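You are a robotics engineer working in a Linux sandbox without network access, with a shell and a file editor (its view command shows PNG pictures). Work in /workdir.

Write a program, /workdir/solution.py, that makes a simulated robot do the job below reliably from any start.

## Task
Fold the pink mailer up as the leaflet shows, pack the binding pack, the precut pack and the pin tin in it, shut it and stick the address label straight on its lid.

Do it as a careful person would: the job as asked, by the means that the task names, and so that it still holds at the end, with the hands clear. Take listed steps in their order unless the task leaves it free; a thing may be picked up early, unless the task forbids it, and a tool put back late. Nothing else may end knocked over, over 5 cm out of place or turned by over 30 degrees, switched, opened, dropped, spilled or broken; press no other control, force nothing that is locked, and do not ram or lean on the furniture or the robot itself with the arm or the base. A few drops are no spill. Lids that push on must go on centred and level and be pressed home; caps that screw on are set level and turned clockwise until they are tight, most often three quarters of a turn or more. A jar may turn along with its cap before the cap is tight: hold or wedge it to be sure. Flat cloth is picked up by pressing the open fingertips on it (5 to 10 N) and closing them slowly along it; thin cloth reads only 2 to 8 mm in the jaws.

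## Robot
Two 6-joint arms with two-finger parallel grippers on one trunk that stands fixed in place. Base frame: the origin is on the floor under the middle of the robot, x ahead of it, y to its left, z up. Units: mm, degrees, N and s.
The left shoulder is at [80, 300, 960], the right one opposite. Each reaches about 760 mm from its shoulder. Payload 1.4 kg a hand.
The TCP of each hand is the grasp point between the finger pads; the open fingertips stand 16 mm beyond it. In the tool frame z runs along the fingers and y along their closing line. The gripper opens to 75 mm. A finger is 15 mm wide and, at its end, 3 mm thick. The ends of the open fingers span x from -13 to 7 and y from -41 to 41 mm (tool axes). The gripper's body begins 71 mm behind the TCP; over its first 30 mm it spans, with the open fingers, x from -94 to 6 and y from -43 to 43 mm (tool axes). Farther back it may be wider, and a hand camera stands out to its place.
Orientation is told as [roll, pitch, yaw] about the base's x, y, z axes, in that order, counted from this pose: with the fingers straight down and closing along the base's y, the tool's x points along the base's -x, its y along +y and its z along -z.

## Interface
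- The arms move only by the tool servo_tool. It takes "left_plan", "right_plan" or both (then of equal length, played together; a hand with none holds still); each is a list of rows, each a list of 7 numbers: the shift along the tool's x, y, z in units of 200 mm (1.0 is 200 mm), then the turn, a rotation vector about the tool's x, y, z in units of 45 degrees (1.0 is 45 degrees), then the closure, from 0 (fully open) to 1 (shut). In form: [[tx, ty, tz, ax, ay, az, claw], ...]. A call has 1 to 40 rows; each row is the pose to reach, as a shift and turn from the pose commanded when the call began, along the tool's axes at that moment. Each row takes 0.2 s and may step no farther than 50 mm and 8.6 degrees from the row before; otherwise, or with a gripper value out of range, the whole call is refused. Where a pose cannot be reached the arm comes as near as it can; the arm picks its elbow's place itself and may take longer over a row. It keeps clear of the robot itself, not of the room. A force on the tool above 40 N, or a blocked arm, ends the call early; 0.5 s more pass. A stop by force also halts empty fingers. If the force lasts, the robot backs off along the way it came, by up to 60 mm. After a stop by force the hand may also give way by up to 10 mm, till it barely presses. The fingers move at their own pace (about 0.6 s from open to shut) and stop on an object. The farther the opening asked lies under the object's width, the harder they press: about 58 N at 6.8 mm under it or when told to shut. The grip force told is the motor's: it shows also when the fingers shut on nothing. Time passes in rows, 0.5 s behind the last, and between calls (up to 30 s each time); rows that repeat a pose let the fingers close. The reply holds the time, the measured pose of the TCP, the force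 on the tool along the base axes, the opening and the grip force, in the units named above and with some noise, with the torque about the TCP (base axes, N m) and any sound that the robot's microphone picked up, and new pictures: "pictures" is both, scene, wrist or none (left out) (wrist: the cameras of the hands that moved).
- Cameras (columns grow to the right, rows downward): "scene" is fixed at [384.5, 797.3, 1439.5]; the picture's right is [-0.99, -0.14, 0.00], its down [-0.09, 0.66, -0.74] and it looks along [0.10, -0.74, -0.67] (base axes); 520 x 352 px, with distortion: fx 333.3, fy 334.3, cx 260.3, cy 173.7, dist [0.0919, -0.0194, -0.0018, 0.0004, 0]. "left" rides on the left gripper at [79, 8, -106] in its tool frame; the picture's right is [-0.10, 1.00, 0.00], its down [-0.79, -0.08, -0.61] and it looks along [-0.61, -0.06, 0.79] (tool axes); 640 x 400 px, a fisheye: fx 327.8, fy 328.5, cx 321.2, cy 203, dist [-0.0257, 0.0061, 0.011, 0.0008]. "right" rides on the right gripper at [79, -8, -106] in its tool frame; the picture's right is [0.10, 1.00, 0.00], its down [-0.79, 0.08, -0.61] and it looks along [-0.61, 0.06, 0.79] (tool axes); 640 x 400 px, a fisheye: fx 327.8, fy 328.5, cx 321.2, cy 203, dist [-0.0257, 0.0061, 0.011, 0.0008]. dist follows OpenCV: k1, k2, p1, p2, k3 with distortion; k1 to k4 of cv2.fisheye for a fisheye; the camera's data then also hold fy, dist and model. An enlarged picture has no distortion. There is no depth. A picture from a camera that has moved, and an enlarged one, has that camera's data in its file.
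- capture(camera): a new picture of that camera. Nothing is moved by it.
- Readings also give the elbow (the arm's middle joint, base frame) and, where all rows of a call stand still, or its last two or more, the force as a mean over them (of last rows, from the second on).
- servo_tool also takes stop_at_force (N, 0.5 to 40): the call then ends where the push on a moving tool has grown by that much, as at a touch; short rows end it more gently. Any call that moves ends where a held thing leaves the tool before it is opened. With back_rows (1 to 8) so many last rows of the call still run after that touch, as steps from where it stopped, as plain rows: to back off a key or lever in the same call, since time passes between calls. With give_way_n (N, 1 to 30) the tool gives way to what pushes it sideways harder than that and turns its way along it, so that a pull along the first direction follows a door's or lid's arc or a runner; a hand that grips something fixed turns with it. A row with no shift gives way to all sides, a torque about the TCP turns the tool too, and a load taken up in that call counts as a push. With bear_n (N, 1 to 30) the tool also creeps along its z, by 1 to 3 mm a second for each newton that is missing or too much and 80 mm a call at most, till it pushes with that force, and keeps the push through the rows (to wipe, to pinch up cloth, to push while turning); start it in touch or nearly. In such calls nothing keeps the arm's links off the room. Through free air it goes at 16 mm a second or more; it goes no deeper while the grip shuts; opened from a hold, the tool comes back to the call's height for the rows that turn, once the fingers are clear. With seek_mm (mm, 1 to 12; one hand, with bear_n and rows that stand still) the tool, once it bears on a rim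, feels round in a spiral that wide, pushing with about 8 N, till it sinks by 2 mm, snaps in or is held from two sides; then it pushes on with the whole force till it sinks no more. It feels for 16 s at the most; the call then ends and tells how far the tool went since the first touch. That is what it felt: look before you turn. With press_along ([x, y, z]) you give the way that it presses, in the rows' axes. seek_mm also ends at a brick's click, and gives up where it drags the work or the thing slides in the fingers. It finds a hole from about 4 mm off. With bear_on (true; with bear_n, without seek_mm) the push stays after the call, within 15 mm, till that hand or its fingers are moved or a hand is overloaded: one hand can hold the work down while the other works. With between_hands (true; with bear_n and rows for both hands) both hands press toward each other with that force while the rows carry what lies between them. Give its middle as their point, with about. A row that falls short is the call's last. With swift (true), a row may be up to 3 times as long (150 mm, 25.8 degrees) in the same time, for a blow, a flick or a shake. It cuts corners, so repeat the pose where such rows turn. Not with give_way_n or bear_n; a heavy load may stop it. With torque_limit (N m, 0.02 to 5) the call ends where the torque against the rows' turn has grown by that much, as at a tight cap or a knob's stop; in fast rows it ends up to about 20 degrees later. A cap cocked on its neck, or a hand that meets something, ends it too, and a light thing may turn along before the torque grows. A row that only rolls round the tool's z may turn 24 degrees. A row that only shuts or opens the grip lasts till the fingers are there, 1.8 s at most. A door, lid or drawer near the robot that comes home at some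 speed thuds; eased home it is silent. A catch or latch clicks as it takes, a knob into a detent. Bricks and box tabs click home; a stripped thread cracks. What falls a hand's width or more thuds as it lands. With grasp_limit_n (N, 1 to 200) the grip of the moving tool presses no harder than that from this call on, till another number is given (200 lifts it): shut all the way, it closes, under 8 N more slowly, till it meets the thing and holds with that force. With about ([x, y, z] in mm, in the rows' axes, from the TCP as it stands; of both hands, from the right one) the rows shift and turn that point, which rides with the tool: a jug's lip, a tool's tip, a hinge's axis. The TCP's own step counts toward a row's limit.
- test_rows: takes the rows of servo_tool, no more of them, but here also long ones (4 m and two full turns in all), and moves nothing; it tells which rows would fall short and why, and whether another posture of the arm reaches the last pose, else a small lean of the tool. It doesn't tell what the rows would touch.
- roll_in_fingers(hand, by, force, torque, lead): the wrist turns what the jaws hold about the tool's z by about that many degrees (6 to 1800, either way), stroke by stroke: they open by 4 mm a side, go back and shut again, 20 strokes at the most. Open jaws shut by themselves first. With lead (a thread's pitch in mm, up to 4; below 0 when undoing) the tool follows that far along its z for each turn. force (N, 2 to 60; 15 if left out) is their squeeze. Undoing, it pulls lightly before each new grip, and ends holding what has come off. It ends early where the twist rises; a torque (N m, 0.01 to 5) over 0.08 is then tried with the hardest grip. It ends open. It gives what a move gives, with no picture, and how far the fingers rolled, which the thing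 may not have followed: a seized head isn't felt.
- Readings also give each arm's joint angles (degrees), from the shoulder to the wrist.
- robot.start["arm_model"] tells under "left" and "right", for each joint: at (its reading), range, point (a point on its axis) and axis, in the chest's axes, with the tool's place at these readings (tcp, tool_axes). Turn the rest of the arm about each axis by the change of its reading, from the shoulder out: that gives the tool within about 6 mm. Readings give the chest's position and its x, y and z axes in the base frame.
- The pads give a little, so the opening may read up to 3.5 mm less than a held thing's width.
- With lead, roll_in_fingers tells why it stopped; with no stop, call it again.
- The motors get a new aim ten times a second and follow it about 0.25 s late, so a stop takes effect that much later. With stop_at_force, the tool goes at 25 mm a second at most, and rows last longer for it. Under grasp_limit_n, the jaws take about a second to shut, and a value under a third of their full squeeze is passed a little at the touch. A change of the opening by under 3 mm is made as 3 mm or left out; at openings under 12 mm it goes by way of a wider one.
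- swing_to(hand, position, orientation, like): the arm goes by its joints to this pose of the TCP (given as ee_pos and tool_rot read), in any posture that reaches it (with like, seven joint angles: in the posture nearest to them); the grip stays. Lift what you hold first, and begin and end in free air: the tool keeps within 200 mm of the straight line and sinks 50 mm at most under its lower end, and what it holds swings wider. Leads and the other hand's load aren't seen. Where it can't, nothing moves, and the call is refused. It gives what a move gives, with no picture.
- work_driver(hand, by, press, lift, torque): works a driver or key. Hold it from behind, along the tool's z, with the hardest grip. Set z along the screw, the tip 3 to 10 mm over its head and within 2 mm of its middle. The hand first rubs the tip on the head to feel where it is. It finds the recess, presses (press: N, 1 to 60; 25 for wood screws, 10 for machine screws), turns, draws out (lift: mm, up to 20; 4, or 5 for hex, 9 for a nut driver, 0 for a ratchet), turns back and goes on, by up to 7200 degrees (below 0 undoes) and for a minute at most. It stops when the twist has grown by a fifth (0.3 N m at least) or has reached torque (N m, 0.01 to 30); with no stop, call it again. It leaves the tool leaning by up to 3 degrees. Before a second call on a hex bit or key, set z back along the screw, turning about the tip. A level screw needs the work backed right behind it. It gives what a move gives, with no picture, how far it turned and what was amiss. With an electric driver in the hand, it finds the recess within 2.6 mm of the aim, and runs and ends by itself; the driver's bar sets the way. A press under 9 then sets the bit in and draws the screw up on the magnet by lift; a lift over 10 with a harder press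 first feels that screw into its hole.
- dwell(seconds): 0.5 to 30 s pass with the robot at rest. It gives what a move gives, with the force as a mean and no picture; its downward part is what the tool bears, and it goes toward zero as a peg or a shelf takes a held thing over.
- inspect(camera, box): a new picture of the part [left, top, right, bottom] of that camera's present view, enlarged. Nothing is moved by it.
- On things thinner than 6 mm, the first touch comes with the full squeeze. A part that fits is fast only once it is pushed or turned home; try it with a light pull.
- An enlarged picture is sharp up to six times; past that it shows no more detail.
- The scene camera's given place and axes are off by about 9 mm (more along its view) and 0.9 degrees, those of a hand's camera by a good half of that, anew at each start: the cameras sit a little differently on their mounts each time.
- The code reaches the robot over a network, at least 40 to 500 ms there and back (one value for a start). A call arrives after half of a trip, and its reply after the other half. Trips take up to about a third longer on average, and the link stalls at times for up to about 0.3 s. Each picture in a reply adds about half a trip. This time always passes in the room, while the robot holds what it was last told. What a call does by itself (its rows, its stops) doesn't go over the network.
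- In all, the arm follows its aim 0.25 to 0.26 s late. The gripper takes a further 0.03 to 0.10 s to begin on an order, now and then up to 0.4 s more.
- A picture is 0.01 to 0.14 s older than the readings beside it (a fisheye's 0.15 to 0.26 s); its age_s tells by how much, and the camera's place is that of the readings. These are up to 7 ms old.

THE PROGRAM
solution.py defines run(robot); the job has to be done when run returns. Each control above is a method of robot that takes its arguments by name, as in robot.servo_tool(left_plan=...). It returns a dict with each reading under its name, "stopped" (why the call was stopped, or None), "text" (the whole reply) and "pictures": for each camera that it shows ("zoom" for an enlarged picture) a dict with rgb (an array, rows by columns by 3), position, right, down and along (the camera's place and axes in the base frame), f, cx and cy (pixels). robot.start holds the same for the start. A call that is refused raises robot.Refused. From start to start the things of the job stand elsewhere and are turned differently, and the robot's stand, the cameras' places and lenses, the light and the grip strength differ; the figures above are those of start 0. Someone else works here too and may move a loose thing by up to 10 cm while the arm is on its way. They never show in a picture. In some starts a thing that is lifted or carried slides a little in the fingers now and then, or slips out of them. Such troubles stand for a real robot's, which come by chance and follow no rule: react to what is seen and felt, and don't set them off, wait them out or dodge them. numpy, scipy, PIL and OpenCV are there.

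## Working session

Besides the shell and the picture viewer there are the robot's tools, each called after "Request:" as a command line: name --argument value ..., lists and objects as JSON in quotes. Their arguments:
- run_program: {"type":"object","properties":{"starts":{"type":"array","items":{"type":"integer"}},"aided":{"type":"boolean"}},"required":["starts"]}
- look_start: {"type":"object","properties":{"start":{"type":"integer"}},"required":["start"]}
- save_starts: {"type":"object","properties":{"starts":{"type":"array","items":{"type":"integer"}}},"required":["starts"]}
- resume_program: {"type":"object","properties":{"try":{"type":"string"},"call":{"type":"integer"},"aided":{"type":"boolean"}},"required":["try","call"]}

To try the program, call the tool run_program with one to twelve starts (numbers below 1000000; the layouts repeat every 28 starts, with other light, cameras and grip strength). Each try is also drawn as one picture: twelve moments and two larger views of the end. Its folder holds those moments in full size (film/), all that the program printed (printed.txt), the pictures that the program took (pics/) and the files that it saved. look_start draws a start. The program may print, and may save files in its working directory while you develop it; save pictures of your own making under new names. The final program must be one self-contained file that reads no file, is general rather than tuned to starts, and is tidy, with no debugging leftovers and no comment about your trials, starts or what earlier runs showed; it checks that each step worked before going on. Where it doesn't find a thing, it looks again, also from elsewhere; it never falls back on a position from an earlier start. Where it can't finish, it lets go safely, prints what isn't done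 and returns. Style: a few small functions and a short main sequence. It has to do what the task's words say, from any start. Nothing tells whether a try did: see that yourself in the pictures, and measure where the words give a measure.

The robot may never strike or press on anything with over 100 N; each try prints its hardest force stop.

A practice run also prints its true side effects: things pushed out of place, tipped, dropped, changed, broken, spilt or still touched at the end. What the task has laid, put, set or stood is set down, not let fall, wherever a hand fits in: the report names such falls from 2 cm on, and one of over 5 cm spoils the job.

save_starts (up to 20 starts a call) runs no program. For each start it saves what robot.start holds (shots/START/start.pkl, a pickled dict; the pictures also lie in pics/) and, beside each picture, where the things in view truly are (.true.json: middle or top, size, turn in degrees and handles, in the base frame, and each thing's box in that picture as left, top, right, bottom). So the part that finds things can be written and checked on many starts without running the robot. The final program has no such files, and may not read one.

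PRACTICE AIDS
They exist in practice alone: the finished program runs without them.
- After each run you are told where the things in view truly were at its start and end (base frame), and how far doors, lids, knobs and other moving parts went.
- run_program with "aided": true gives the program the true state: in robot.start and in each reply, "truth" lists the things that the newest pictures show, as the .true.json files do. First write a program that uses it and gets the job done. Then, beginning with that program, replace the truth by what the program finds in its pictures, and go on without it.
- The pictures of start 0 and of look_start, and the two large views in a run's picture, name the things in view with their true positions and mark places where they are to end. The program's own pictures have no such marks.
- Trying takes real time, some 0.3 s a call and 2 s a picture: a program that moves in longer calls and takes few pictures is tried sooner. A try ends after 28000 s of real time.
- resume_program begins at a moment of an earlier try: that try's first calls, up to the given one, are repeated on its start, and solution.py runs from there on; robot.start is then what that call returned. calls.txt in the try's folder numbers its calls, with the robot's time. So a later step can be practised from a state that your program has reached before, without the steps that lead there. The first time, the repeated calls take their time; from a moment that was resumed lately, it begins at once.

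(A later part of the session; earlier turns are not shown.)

```bash
cd /workdir && ls && wc -l final/*.py && cat final/a_math.py final/b_arm.py
```

```text
__pycache__
calib1.pkl
calib2.pkl
edges.pkl
exp
final
out.txt
pics
runs
shots
solution.py
spheres.pkl
src
start0
tools
view
   127 final/a_math.py
   110 final/b_arm.py
   119 final/c_mailer.py
   226 final/d_rig.py
   141 final/dev.py
    94 final/e_view.py
   188 final/f_see.py
   116 final/g_calibrate.py
   176 final/h_bench.py
   152 final/i_poses.py
   112 final/j_plan.py
   189 final/k_packs.py
   331 final/l_walls.py
   151 final/m_lid.py
   131 final/n_label.py
    70 final/z_main.py
  2433 total
"""Folds a flat mailer into a box, packs it, shuts it and labels it.

Lengths are in mm, angles in degrees and forces in N. A pose is a 4 x 4 matrix. The mailer's own frame has its
origin under the middle of its floor, u to its right and v towards its lid.
"""
import contextlib
import functools
import itertools

import cv2
import numpy as np
from scipy.optimize import least_squares
from scipy.spatial import cKDTree
from scipy.spatial.transform import Rotation

TABLE = 740.0
FEEDER, LID = 75, 62  # the heights of the label's feeder and of the shut box
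X, Y, UP = XYZ = np.eye(3)
EYE = np.eye(4)
DOWN = np.diag([-1.0, 1.0, -1.0])


class Failed(Exception):
    """A step did not work."""


# ---------------------------------------------------------------- poses

def vec(*a):
    return np.array(a, float)


def norm(v):
    return np.linalg.norm(v, axis=-1)


def unit(v):
    return np.asarray(v, float) / np.maximum(norm(v), 1e-9)[..., None]


def sin(deg):
    return np.sin(np.radians(deg))


def cos(deg):
    return np.cos(np.radians(deg))


def heading(v):
    return np.degrees(np.arctan2(v[..., 1], v[..., 0]))


def wrapped(deg, period=360):
    return (deg + period / 2) % period - period / 2


def rot(axis, deg):
    x, y, z = axis
    K = np.array([[0, -z, y], [z, 0, -x], [-y, x, 0]])
    deg = np.asarray(deg, float)[..., None, None]
    return XYZ + sin(deg) * K + (1 - cos(deg)) * (K @ K)


def rotvec(R):
    return np.degrees(Rotation.from_matrix(R).as_rotvec())


def pose(p=(0, 0, 0), R=XYZ):
    p = np.asarray(p, float)
    T = np.zeros(np.broadcast_shapes(p.shape[:-1], R.shape[:-2]) + (4, 4))
    T[..., :3, :3], T[..., :3, 3], T[..., 3, 3] = R, p, 1
    return T


def nudge(x):
    """The pose that shifts by x[:3] and turns by the rotation vector x[3:]."""
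    return pose(x[..., :3], Rotation.from_rotvec(np.radians(x[..., 3:6])).as_matrix())


def change(A, B):
    """The nudge that leads from pose A to pose B."""
    D = inv(A) @ B
    return np.concatenate([D[..., :3, 3], rotvec(D[..., :3, :3])], -1)


def inv(T):
    return np.linalg.inv(T)


def apply(T, p):
    p = np.asarray(p, float)
    if p.ndim == 1:
        return T[..., :3, :3] @ p + T[..., :3, 3]
    return p @ np.swapaxes(T[..., :3, :3], -1, -2) + T[..., None, :3, 3]


def about(p, axis, deg):
    R = rot(axis, deg)
    return pose(p - R @ np.asarray(p, float), R)


def lying(x, y, yaw):
    """The pose of a thing on the table."""
    return pose(np.stack(np.broadcast_arrays(x, y, TABLE), -1), rot(UP, yaw))


def yaw_of(T):
    return heading(T[..., :2, 0])


def between(A, B, t, centre=(0, 0, 0)):
    """Part of the way from A to B, with the given point on a straight line."""
    C = pose(centre)
    return A @ C @ nudge(np.multiply.outer(t, change(A @ C, B @ C))) @ inv(C)


def lifted(T, height):
    return pose(np.multiply.outer(height, UP)) @ T


def backed(T, way):
    return T @ pose(np.multiply.outer(way, -UP))


def grid(*ranges):
    return np.stack(np.meshgrid(*ranges, indexing='ij'), -1).reshape(-1, len(ranges))


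# ---------------------------------------------------------------- the arms' geometry

TIP = vec(1, 0, 18)
WRIST = vec(-44, 0, -166.3)
Q_LOW = vec(-148, -88, 2, -88, 2, -118)
Q_HIGH = vec(173, 118, 175, 88, 178, 118)
Q_MIDDLE = vec(35, 35, 90, 45, 90, 0)
STIFFNESS = vec(80, 80, 80, 15, 10, 10)
# Balls (centre, radius) that cover the hand, in the tool frame, and the arm's links, with all joints at zero.
HAND_BALLS = np.array([
    (0, 0, 8, 9), (-20, 0, -30, 18), (-10, 30, -70, 15), (-10, -30, -70, 15), (-85, 32, -68, 14), (-85, -32, -68, 14),
    (-48, 25, -70, 18), (-48, -25, -70, 18), (-44, 0, -110, 29), (82, 0, -120, 22), (35, 0, -112, 12), (*WRIST, 33)])
LINK_BALLS = np.array([
    (-15, 0, 1543, 28), (-50, 0, 1543, 32), (-50, 0, 1518, 32), (20, 14, 1473, 36), (20, -14, 1473, 36),
    (32, 0, 1420, 30), (46, 0, 1362, 30), (63, 0, 1294, 32), (80, 0, 1224, 42), (80, 0, 1140, 36), (80, 0, 1060, 36)])
BALL_LINKS = [3, 3, 3, 3, 3, 2, 2, 2, 2, 1, 1]
RADII = np.r_[HAND_BALLS[:, 3], LINK_BALLS[:, 3]]


def axes(z, y):
    """The orientation with this z axis and its y axis nearest to y."""
    x = unit(np.cross(y, z))
    return np.column_stack([x, np.cross(unit(z), x), unit(z)])


def lean(towards, tilt, roll=0, rake=0):
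    """Fingers that point down, tilted towards a heading, rolled about themselves and raked in their own plane."""
    return rot(UP, towards) @ rot(Y, -np.asarray(tilt)) @ rot(UP, roll) @ DOWN @ rot(Y, -np.asarray(rake))


def at(p, R, point=TIP):
    """The tool pose with orientation R that brings a point of the tool to p."""
    return pose(p - R @ point, R)


def finger(y):
    """The end of the finger whose pad lies at y in the tool frame."""
    return TIP + y * Y


class Arm:
    """Kinematics of one arm; side is 1 for the left and -1 for the right."""

    def __init__(self, side):
        self.side, self.trunk = side, EYE
        self.mount = vec(0, 300 * side, 0)
        self.points = self.mount + [(60, 0, 919), (80, 0, 960), (80, 0, 1224), (20, 0, 1469), (20, 0, 1543), (20, 0, 1543)]
        self.axes = np.array([-side * UP, Y, Y, Y, -side * X, Y])
        self.tool = pose((64, 133.7 * side, 1543), rot(X, 90 * side))

    def links(self, q):
        turns = [about(p, a, q[..., k]) for k, (p, a) in enumerate(zip(self.points, self.axes))]
        return self.trunk @ np.stack(list(itertools.accumulate(turns, np.matmul)), -3)

    def forward(self, q):
        return self.links(q)[..., 5, :, :] @ self.tool

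    def solve(self, T):
        """The joint angles for a tool pose, and their margin to the limits (below 0: out of reach)."""
        T = inv(self.trunk) @ T
        w = apply(T, WRIST) - self.mount - (60, 0, 960)
        turn = heading(w)
        R = rot(UP, -turn) @ T[..., :3, :3]
        pitch = heading(R[..., [2, 0], 2])
        out = np.hypot(w[..., 0], w[..., 1]) - 20 - 74 * sin(pitch)
        up = w[..., 2] - 74 * cos(pitch)
        span, upper, fore, crook = np.hypot(out, up), 264.0, 252.24, 13.76
        bend = np.degrees(np.arccos(np.clip((span ** 2 - upper ** 2 - fore ** 2) / (2 * upper * fore), -1, 1)))
        shoulder = np.degrees(np.arctan2(out, up) - np.arctan2(fore * sin(bend), upper + fore * cos(bend)))
        swivel = np.degrees(np.arccos(np.clip(-self.side * R[..., 1, 2], -1, 1)))
        roll = self.side * heading((rot(Y, -pitch) @ R)[..., 0, :2])
        q = np.stack([-self.side * turn, shoulder, bend + crook, wrapped(pitch - shoulder - bend - crook), swivel, roll], -1)
        return q, np.minimum(self.margin(q), (upper + fore - 6 - span) / 2)

    def margin(self, q):
        return np.minimum(q - Q_LOW, Q_HIGH - q).min(-1)

    def balls(self, q):
        links = self.links(q)
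        centres = np.c_[LINK_BALLS[:, :3] + self.mount, np.ones(len(LINK_BALLS))]
        arm = (links[..., BALL_LINKS, :3, :] @ centres[:, :, None])[..., 0]
        return np.concatenate([apply(links[..., 5, :, :] @ self.tool, HAND_BALLS[:, :3]), arm], -2)

    def jacobian(self, q, point):
        """How a point of the tool moves with each joint, in mm per radian."""
        links = self.links(q)
        axis = (links[:, :3, :3] @ self.axes[:, :, None])[..., 0]
        origin = (links[:, :3, :3] @ self.points[:, :, None])[..., 0] + links[:, :3, 3]
        return np.cross(axis, apply(links[5] @ self.tool, point) - origin)

    def loaded(self, T, force, point=TIP):
        """The pose to aim at so that the soft arm, with its tool at T, pushes with this force."""
        q = self.solve(T)[0]
        return self.forward(q + np.degrees(self.jacobian(q, point) @ force / 1000 / STIFFNESS))

    def compliance(self, T, point):
        J = self.jacobian(self.solve(T)[0], point)
        return J.T @ (J / STIFFNESS[:, None]) / 1000


def stand_gap(shapes):
    """How far the arm stays from the robot's stand: a slab, with a post under each end."""
    x, y, z = np.moveaxis(shapes, -1, 0)
    return (np.hypot(np.maximum(x - 160, 0), np.maximum(z - 875, np.maximum(815 - z, 0) * (abs(y) < 320))) - RADII).min((-1, -2))


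def arm_gap(a, b):
    return (norm(a[..., :, None, :] - b[..., None, :, :]) - RADII[:, None] - RADII).min((-1, -2, -3))
```

```bash
cd /workdir && cat final/c_mailer.py final/d_rig.py final/e_view.py
```

```text
# ---------------------------------------------------------------- the mailer

def mirrored(half):
    return half + [(-u, v) for u, v in half[::-1] if u]


def cut_pattern():
    """name -> (parent, point on the crease, way the panel lies from it, outline), as the blank lies flat."""
    panels = {
        'floor': (None, (0, 0), (0, 1), mirrored([(93.3, -58.5), (93.3, 58.5)])),
        'front': ('floor', (0, -58.5), (0, -1), mirrored([(0, -109.3), (7, -112.5), (10.2, -119.7), (90.6, -119.7), (91, -58.5)])),
        'back': ('floor', (0, 58.5), (0, 1), mirrored([(91, 58.5), (90.6, 120.5)])),
        'lid': ('back', (0, 120.5), (0, 1), mirrored([(85, 120.5), (85, 235.1)])),
        'tuck': ('lid', (0, 235.1), (0, 1), mirrored([(81, 235.1), (80.5, 273.6), (75.6, 283.6), (64.9, 291.2)]))}
    ear = [(91, 60.5), (139, 59.8), (144.8, 64.2), (144.7, 102.5), (120.3, 116.2), (91, 118.4)]
    wing = [(85, 121.5), (102.2, 127.3), (116.2, 138.5), (130.9, 157.3), (138.7, 172.6), (138.4, 211.2), (85, 230)]
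    for side, s in (('left ', -1), ('right ', 1)):
        for name, parent, crease, outline in (
                ('outer', 'floor', 93.3, [(93.3, -59.2), (155.4, -59.2), (155.4, 59.2), (93.3, 59.2)]),
                ('top', side + 'outer', 155.4, [(155.4, -56.3), (160.1, -56.3), (160.1, 56.3), (155.4, 56.3)]),
                ('inner', side + 'top', 160.1, [(160.1, -56.1), (220, -53.2), (220, 53.2), (160.1, 56.1)]),
                ('front ear', 'front', 91, [(u, -v) for u, v in ear]),
                ('back ear', 'back', 91, ear),
                ('wing', 'lid', 85, wing)):
            panels[side + name] = (parent, (s * crease, 0), (s, 0), [(s * u, v) for u, v in outline])
    return panels


def panel_map():
    """The index of the panel at each half millimetre of the blank, -1 beside it."""
    image = np.full((1200, 1200), -1, np.int16)
    for k, panel in enumerate(PANELS.values()):
        cv2.fillPoly(image, [np.int32(np.round(2 * np.array(panel[3]) + 600))], k)
    return image


def panel_at(p):
    cell = np.clip(np.round(2 * p[..., :2] + 600), 0, 1199).astype(int)
    return PANEL_MAP[cell[..., 1], cell[..., 0]]


def rim_points(spacing=5):
    """Points along all panels' edges: their panel, their place and the way out of the panel."""
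    rows = []
    for k, panel in enumerate(PANELS.values()):
        corners = np.array(panel[3], float)
        turning = np.sign(cv2.contourArea(np.float32(corners), True))
        for a, b in zip(corners, np.roll(corners, -1, 0)):
            n = int(norm(b - a) / spacing)
            out = turning * unit((b - a)[::-1] * (1, -1))
            rows += [(k, *(a + (b - a) * (i + 0.5) / n), 1, *out, 0) for i in range(n)]
    rows = np.array(rows)
    return rows[:, 0].astype(int), rows[:, 1:4], rows[:, 4:]


def folded(angles):
    """Where each panel's flat points go, in the mailer's frame, when the creases stand at these angles."""
    frames = {None: EYE}
    for name, (parent, point, (u, v), _) in PANELS.items():
        frames[name] = frames[parent] @ about((*point, 1), (v, -u, 0), angles.get(name, 0))
    return np.array([frames[name] for name in PANELS])


def placed(frames, panel, points):
    return np.einsum('nij,nj->ni', frames[panel, :3, :3], points) + frames[panel, :3, 3]


def panel_frame(name, angles):
    return folded(angles)[NAMES.index(name)]


def surface(angles):
    return placed(folded(angles), panel_at(SURFACE), SURFACE)


PANELS = cut_pattern()
NAMES = list(PANELS)
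PANEL_MAP = panel_map()
RIM_PANEL, RIM, RIM_OUT = rim_points()
SURFACE = np.vstack([grid(np.arange(-216, 217, 12), np.arange(-114, 292, 12), [1]), (RIM - 1.5 * RIM_OUT)[::3]])
SURFACE = SURFACE[panel_at(SURFACE) >= 0]
HEART = vec(0, 55, 0)


class Crease:
    """A crease, in the mailer's frame; angles count from the flat flap towards the side it folds to."""

    def __init__(self, name, along, angles):
        parent, point, (u, v), _ = PANELS[name]
        F = panel_frame(parent, angles)
        self.origin = apply(F, vec(*point, 1) + along * vec(abs(v), abs(u), 0))
        self.flat, self.normal = F[:3, :3] @ (u, v, 0), F[:3, 2]

    def way(self, angle):
        return self.flat * cos(angle) + self.normal * sin(angle)

    def point(self, out, up):
        return self.origin + self.flat * out + self.normal * up

    def arc(self, angle, radius, behind=0):
        return self.origin + self.way(angle) * radius - self.way(angle + 90) * behind


class Mailer:
    """What is known of the mailer: its pose, its creases' angles, and how far off these may be."""

    def __init__(self, M):
        self.M, self.angles, self.doubts, self.free = M, dict.fromkeys(NAMES[1:], 0.0), {}, NAMES[1:]

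    def expect(self, angles, doubt):
        self.angles, self.doubts = self.angles | angles, self.doubts | dict.fromkeys(angles, doubt)

    def lock(self, names):
        self.angles, self.free = self.angles | dict.fromkeys(names, 90.0), [name for name in self.free if name not in names]

    def points(self):
        return apply(self.M, surface(self.angles))


# ---------------------------------------------------------------- moving the hands

class Hand(Arm):
    """One arm with its gripper. Poses are true ones; its flaws tell how they differ from the motors' readings."""

    def __init__(self, rig, name, side):
        super().__init__(side)
        self.rig, self.name = rig, name
        self.motors, self.flaws = Arm(side), np.zeros(18)
        self.aim, self.gap = self.reading(), self.opening()
        self.camera = inv(self.aim) @ camera_pose(rig.reply['pictures'][name])
        self.home = at((70, 540 * side, 955), lean(88 * side, 0))
        self.hold, self.grip, self.load = None, EYE, None

    @property
    def other(self):
        return self.rig.hand(-self.side)

    def reading(self):
        turn = Rotation.from_euler('xyz', self.rig.reply[self.name + '_tool_rot'], degrees=True)
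        return pose(self.rig.reply[self.name + '_ee_pos'], turn.as_matrix() @ DOWN)

    def opening(self):
        return self.rig.reply[self.name + '_finger_gap']

    def joints(self, motor_pose=None):
        q = self.motors.solve(self.reading() if motor_pose is None else motor_pose)[0]
        return q + slack(q, self.flaws)

    def motor_joints(self, q):
        return q - slack(q - slack(q, self.flaws), self.flaws)

    def margin(self, q):
        return self.motors.margin(self.motor_joints(q))

    def shapes(self, q):
        """The arm's balls as they truly lie, and as the robot, which keeps clear of itself, believes them to."""
        return np.stack([self.balls(q), self.motors.balls(self.motor_joints(q))], -3)

    def room(self, q, gap, things, load=0):
        """How far the arm and its load stay from the table and from a tree of points, and how far from the stand."""
        fingers = [(0, y, z) for y in (gap / 2 + 2, -gap / 2 - 2) for z in (10, -20)] + [(-45, 0, -35), (0, 0, 10)]
        shapes, radii = self.shapes(q), np.r_[RADII[1:], 7, 12, 7, 12, 20, load or -99]
        centres = np.concatenate([shapes[..., 0, 1:, :], apply(self.forward(q), fingers)], -2)
        away = np.minimum(things.query(centres, distance_upper_bound=150)[0], 150)
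        return (centres[..., 2] - TABLE - radii).min(-1), (away - radii).min(-1), stand_gap(shapes)

    def pose(self):
        return self.forward(self.joints())

    def target(self):
        return self.forward(self.joints(self.aim))

    def motor_pose(self, T):
        q, margin = self.solve(T)
        if margin < -4:
            raise Failed(f'the {self.name} hand cannot reach its work')
        return self.motors.forward(self.motor_joints(q))

    def move(self, *stops, **options):
        return self.rig.move({self: stops}, **options)

    def set_gap(self, gap, hold=2, **options):
        return self.move((self.target(), gap), hold=hold, **options)

    def pinch(self, force):
        """Shuts the fingers where they are; returns the thickness of what they hold."""
        self.set_gap(0, hold=6, grasp_limit_n=force)
        return self.opening()

    def settle(self):
        """Tells the robot the aimed pose outright, so that small steps do not add up to an error."""
        turn = Rotation.from_matrix(self.aim[:3, :3] @ DOWN).as_euler('xyz', degrees=True)
        try:
            self.rig.call('swing_to', hand=self.name, position=self.aim[:3, 3].tolist(), orientation=turn.tolist())
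        except self.rig.robot.Refused:
            pass

    def steer(self, stops, frame=EYE, push=None, limit=4, within=99, point=TIP, **options):
        """Follows stops (pose, gap, directions); the push along the directions grows until the tool keeps up."""
        push = np.zeros(len(stops[0][2])) if push is None else push
        for T, gap, ways in stops:
            for _ in range(4):
                F = frame() if callable(frame) else frame
                D = np.asarray(ways) @ F[:3, :3].T
                self.move((self.loaded(F @ T, push @ D, point), gap), **options)
                lag = D @ (apply(F @ T, point) - apply(self.pose(), point))
                push = push + 0.7 * np.linalg.solve(D @ self.compliance(F @ T, point) @ D.T, lag)
                push *= min(1, limit / (norm(push) + 1e-9))
                if norm(lag) < within:
                    break
        return push

    def reach(self, T, within=2, **options):
        self.steer([(T, self.gap, XYZ)], limit=3, within=within, hold=1, **options)

    def travel(self, T, gap=None, load=0):
        """Goes through free air to T, round whatever is in the way; load is the radius of what the hand carries."""
        gap = self.gap if gap is None else gap
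        postures = find_route(self, self.joints(self.aim), self.solve(T)[0], max(gap, self.gap), load)
        self.move(*[(P, gap) for P in self.forward(postures[1:-1])], (T, gap), step=45, careful=load > 0)
        self.settle()

    def rests(self):
        return norm(change(self.target(), self.home)) < 30

    def rest(self):
        if not self.rests():
            self.travel(self.home)


def slack(q, flaws):
    return flaws[:6] + flaws[12:] * np.radians(q - Q_MIDDLE)


class Rig:
    """The robot, and what it knows of its workplace."""

    def __init__(self, robot):
        self.robot, self.reply, self.heard = robot, robot.start, ''
        self.hands = self.left, self.right = Hand(self, 'left', 1), Hand(self, 'right', -1)
        self.scene = View(robot.start['pictures']['scene'])
        self.scene_flaws, self.trunk_flaws = np.zeros(6), np.zeros(3)
        self.tints, self.sightings = {}, []
        self.box = self.bench = None
        self.packs, self.places = new_packs(), {}

    def hand(self, side):
        return self.left if side > 0 else self.right

    def loose_packs(self):
        return [pack for pack in self.packs if pack.T is not None]

    def things(self, *but):
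        """A tree of points on all that stands in the hands' way."""
        known = [self.box, self.bench, *self.loose_packs()]
        points = np.vstack([(0, 0, 0)] + [thing.points() for thing in known if thing and thing not in but])
        return cKDTree(points[abs(points[:, 2] - TABLE) > 5])

    def call(self, tool, **arguments):
        reply = getattr(self.robot, tool)(**arguments)
        if 'left_ee_pos' in reply:
            self.reply = reply
        self.heard += reply.get('heard') or ''
        return reply

    def rest(self):
        for hand in self.hands:
            hand.rest()

    def wait(self, seconds):
        self.call('dwell', seconds=seconds)

    def move(self, paths, step=25, hold=0, careful=False, **options):
        """Moves hands together along their stops, each a pose or (pose, gap); careful: a lost hold is a failure."""
        ends = {}
        for hand, stops in paths.items():
            stops = [s if isinstance(s, tuple) else (s, hand.gap) for s in stops]
            ends[hand] = [(hand.motor_pose(T), gap) for T, gap in stops]
        rows = in_rows(ends, step, hold)
        for _ in range(40):
            count = self.play({hand: r[:40] for hand, r in rows.items()}, options)
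            lost = self.reply['stopped']
            if lost:
                kept = {hand: [(hand.aim, hand.gap)] * len(next(iter(rows.values()))) for hand in self.hands}
                for hand in self.hands:
                    hand.aim = hand.reading()
                if careful or 'held thing' not in lost:
                    raise Failed(lost)
                rows = in_rows({hand: r[count - 1:] for hand, r in (kept | rows).items()}, 45, 0)
            else:
                rows = {hand: r[count:] for hand, r in rows.items()}
            if not all(rows.values()):
                return

    def play(self, rows, options):
        """Plays up to 40 rows; returns how many were begun."""
        plans = {}
        for hand, stops in rows.items():
            steps = change(hand.aim, np.array([T for T, _ in stops])) / (200, 200, 200, 45, 45, 45)
            plans[hand.name + '_plan'] = np.c_[steps, [np.clip(1 - gap / 75, 0, 1) for _, gap in stops]].tolist()
            hand.aim, hand.gap = stops[-1]
        reply = self.call('servo_tool', **plans, **options)
        for hand in rows:
            if any(key.startswith(hand.name + ' hand out of reach') for key in reply):
                hand.aim = hand.reading()
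                raise Failed(f'the {hand.name} hand fell short of its way')
        words = (reply['stopped'] or '').split()
        return int(words[words.index('row') + 1].rstrip(':')) if 'row' in words else len(stops)


def in_rows(ends, step, hold):
    """Cuts the hands' stops into rows that are short enough for the robot."""
    starts = {hand: [(hand.aim, hand.gap)] + stops[:-1] for hand, stops in ends.items()}
    legs = {hand: change(*(np.array([T for T, _ in stops]) for stops in (starts[hand], ends[hand]))) for hand in ends}
    turn = 8.4 if step > 40 else 7
    counts = np.max([np.maximum(norm(d[:, :3]) / step, norm(d[:, 3:]) / turn) for d in legs.values()], 0).astype(int) + 1
    rows = {hand: [(T @ nudge(d * i / n), gap + (last - gap) * i / n)
                   for (T, gap), (_, last), d, n in zip(starts[hand], ends[hand], legs[hand], counts) for i in range(1, n + 1)]
            for hand in ends}
    return {hand: r + r[-1:] * hold for hand, r in rows.items()}


def find_route(hand, first, last, gap, load):
    """Postures that lead from one to another, clear of the table, what is on it, the stand and the other arm."""
    things, other = hand.rig.things(), hand.other.shapes(hand.other.joints())

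    def judge(vias):
        ends = [first, *np.clip(vias, Q_LOW + 8, Q_HIGH - 8).reshape(-1, 6), last]
        q = np.vstack([first] + [np.linspace(a, b, int(abs(b - a).max() / 3.5) + 2)[1:] for a, b in zip(ends, ends[1:])])
        room, tool = np.min([*hand.room(q, gap, things, load), arm_gap(hand.shapes(q), other)], 0), hand.forward(q)
        wanted = np.minimum(*(room[k] + 0.2 * norm(tool[:, :3, 3] - tool[k, :3, 3]) for k in (0, -1)))
        return (room - np.minimum(wanted, 25)).min(), q

    drawn, chance = vec(0, -22, 8, 10, 0, 0), np.random.default_rng(0)
    plain = [np.empty((0, 6)), [first + drawn, last + drawn], [first + drawn], [last + drawn]]
    wider = ([q + k * drawn + chance.normal(0, 5 * k, 6) * (1, 0.6, 1.5, 2, 2, 2) for q in (first, last)]
             for k in np.linspace(0.5, 3, 150))
    best = (-np.inf, None)
    for vias in itertools.chain(plain, wider):
        best = max(best, judge(np.array(vias)), key=lambda route: route[0])
        if best[0] > -4:
            break
    return best[1]


# ---------------------------------------------------------------- pictures

def camera_pose(picture):
    u, _, vt = np.linalg.svd(np.column_stack([picture['right'], picture['down'], picture['along']]))
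    return pose(picture['position'], u @ vt)


class View:
    """A picture with its lens; T is the camera's pose."""

    def __init__(self, picture):
        self.rgb, self.T = picture['rgb'], camera_pose(picture)
        self.focus = vec(picture['f'], picture.get('fy') or picture['f'])
        self.centre = vec(picture['cx'], picture['cy'])
        self.fisheye = picture.get('model') == 'fisheye'
        self.lens = picture.get('dist', np.zeros(5))

    def project(self, points):
        p = (points - self.T[:3, 3]) @ self.T[:3, :3]
        k = self.lens
        if self.fisheye:
            angle = np.arctan2(norm(p[..., :2]), p[..., 2])
            xy = unit(p[..., :2]) * (angle * np.polyval([*k[3::-1], 1], np.minimum(angle ** 2, 1.8)))[..., None]
        else:
            xy = p[..., :2] / np.maximum(p[..., 2:], 1)
            r2 = np.minimum((xy ** 2).sum(-1, keepdims=True), 2)
            xy = xy * (np.polyval([k[4], k[1], k[0], 1], r2) + 2 * xy @ [[k[3]], [k[2]]]) + r2 * (k[3], k[2])
        return np.float32(xy * self.focus + self.centre)

    def sample(self, image, pixels, outside=0):
        """The image's values at these pixels (an array of rows of them)."""
        return cv2.remap(image, pixels, None, cv2.INTER_LINEAR, borderValue=outside)

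    def develop(self, tint, hands):
        """Takes the colour cast out, and marks what is pink, what the arms leave clear and what is not dark either."""
        self.colour = cv2.GaussianBlur(np.float32(self.rgb / tint), (0, 0), 0.7)
        self.light = self.colour.mean(2)
        self.red, self.blue = ((self.colour[..., k] - self.colour[..., 1]) / (self.light + 20) for k in (0, 2))
        self.pink = np.min([self.red + self.blue, 4 * self.blue + 0.25, 2.5 * self.red], 0)
        self.bright = np.percentile(self.light, 80)
        self.clear = np.ones(self.light.shape, np.float32)
        for hand in hands:
            self.hide(hand.balls(hand.joints())[-8:], RADII[-8:])
        lit = self.light > np.where(self.pink > PINK, 0.2, 0.4) * self.bright
        self.open = self.clear * cv2.erode(np.float32(lit), np.ones((3, 3)))
        return self

    def hide(self, balls, radii):
        away = norm(balls - self.T[:3, 3])
        ahead = (balls - self.T[:3, 3]) @ self.T[:3, 2] > np.maximum(0.3 * away, 2 * radii)
        pixels, sizes = np.int32(self.project(balls)).tolist(), self.focus[0] * (2.4 * radii + 8) / away
        for k in np.flatnonzero(ahead[1:] & ahead[:-1]):
            cv2.line(self.clear, pixels[k], pixels[k + 1], 0, int(sizes[k:k + 2].max()))

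    def plan(self, image, points):
        """The image's values at a grid of points; 0 where they are not in view."""
        return self.sample(image, self.project(points))


def tint_of(rgb):
    """The colour cast of a picture, from its bright and nearly grey parts."""
    pixels = cv2.blur(np.float32(rgb), (3, 3))[::4, ::4].reshape(-1, 3) + 4
    red, _, blue = np.log(pixels / pixels[:, 1:2]).T
    grey = (pixels[:, 1] > 90) & (pixels.max(1) < 250) & (red + blue < 0.1) & (abs(red - 0.1) < 0.2) & (blue > -0.4)
    if grey.sum() < 50:
        return vec(1.1, 1, 0.9)
    return np.exp([np.median(red[grey]), 0, np.percentile(blue[grey], 65)])


def photograph(rig, camera, reply):
    """The reply's picture, from where the camera truly is."""
    view = View(next(iter(reply['pictures'].values())))
    if camera == 'scene':
        view.T = rig.scene.T @ nudge(rig.scene_flaws) @ inv(rig.scene.T) @ view.T
    else:
        hand = getattr(rig, camera)
        view.T = hand.pose() @ hand.camera @ nudge(hand.flaws[6:12])
    return view.develop(rig.tints.setdefault(camera, tint_of(view.rgb)), rig.hands)


def hand_view(hand):
    hand.move(hand.target(), hold=2)
    return photograph(hand.rig, hand.name, hand.rig.call('capture', camera=hand.name))


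def scene_view(rig, points=None):
    """The scene camera's picture, enlarged about these points if any are given."""
    if points is None:
        return photograph(rig, 'scene', rig.call('capture', camera='scene'))
    pixels, size = rig.scene.project(points), rig.scene.rgb.shape[1::-1]
    low, high = np.clip(pixels.min(0) - 20, 0, np.subtract(size, 60)), np.clip(pixels.max(0) + 20, 60, size)
    return photograph(rig, 'scene', rig.call('inspect', camera='scene', box=np.int32([*low, *high]).tolist()))
```

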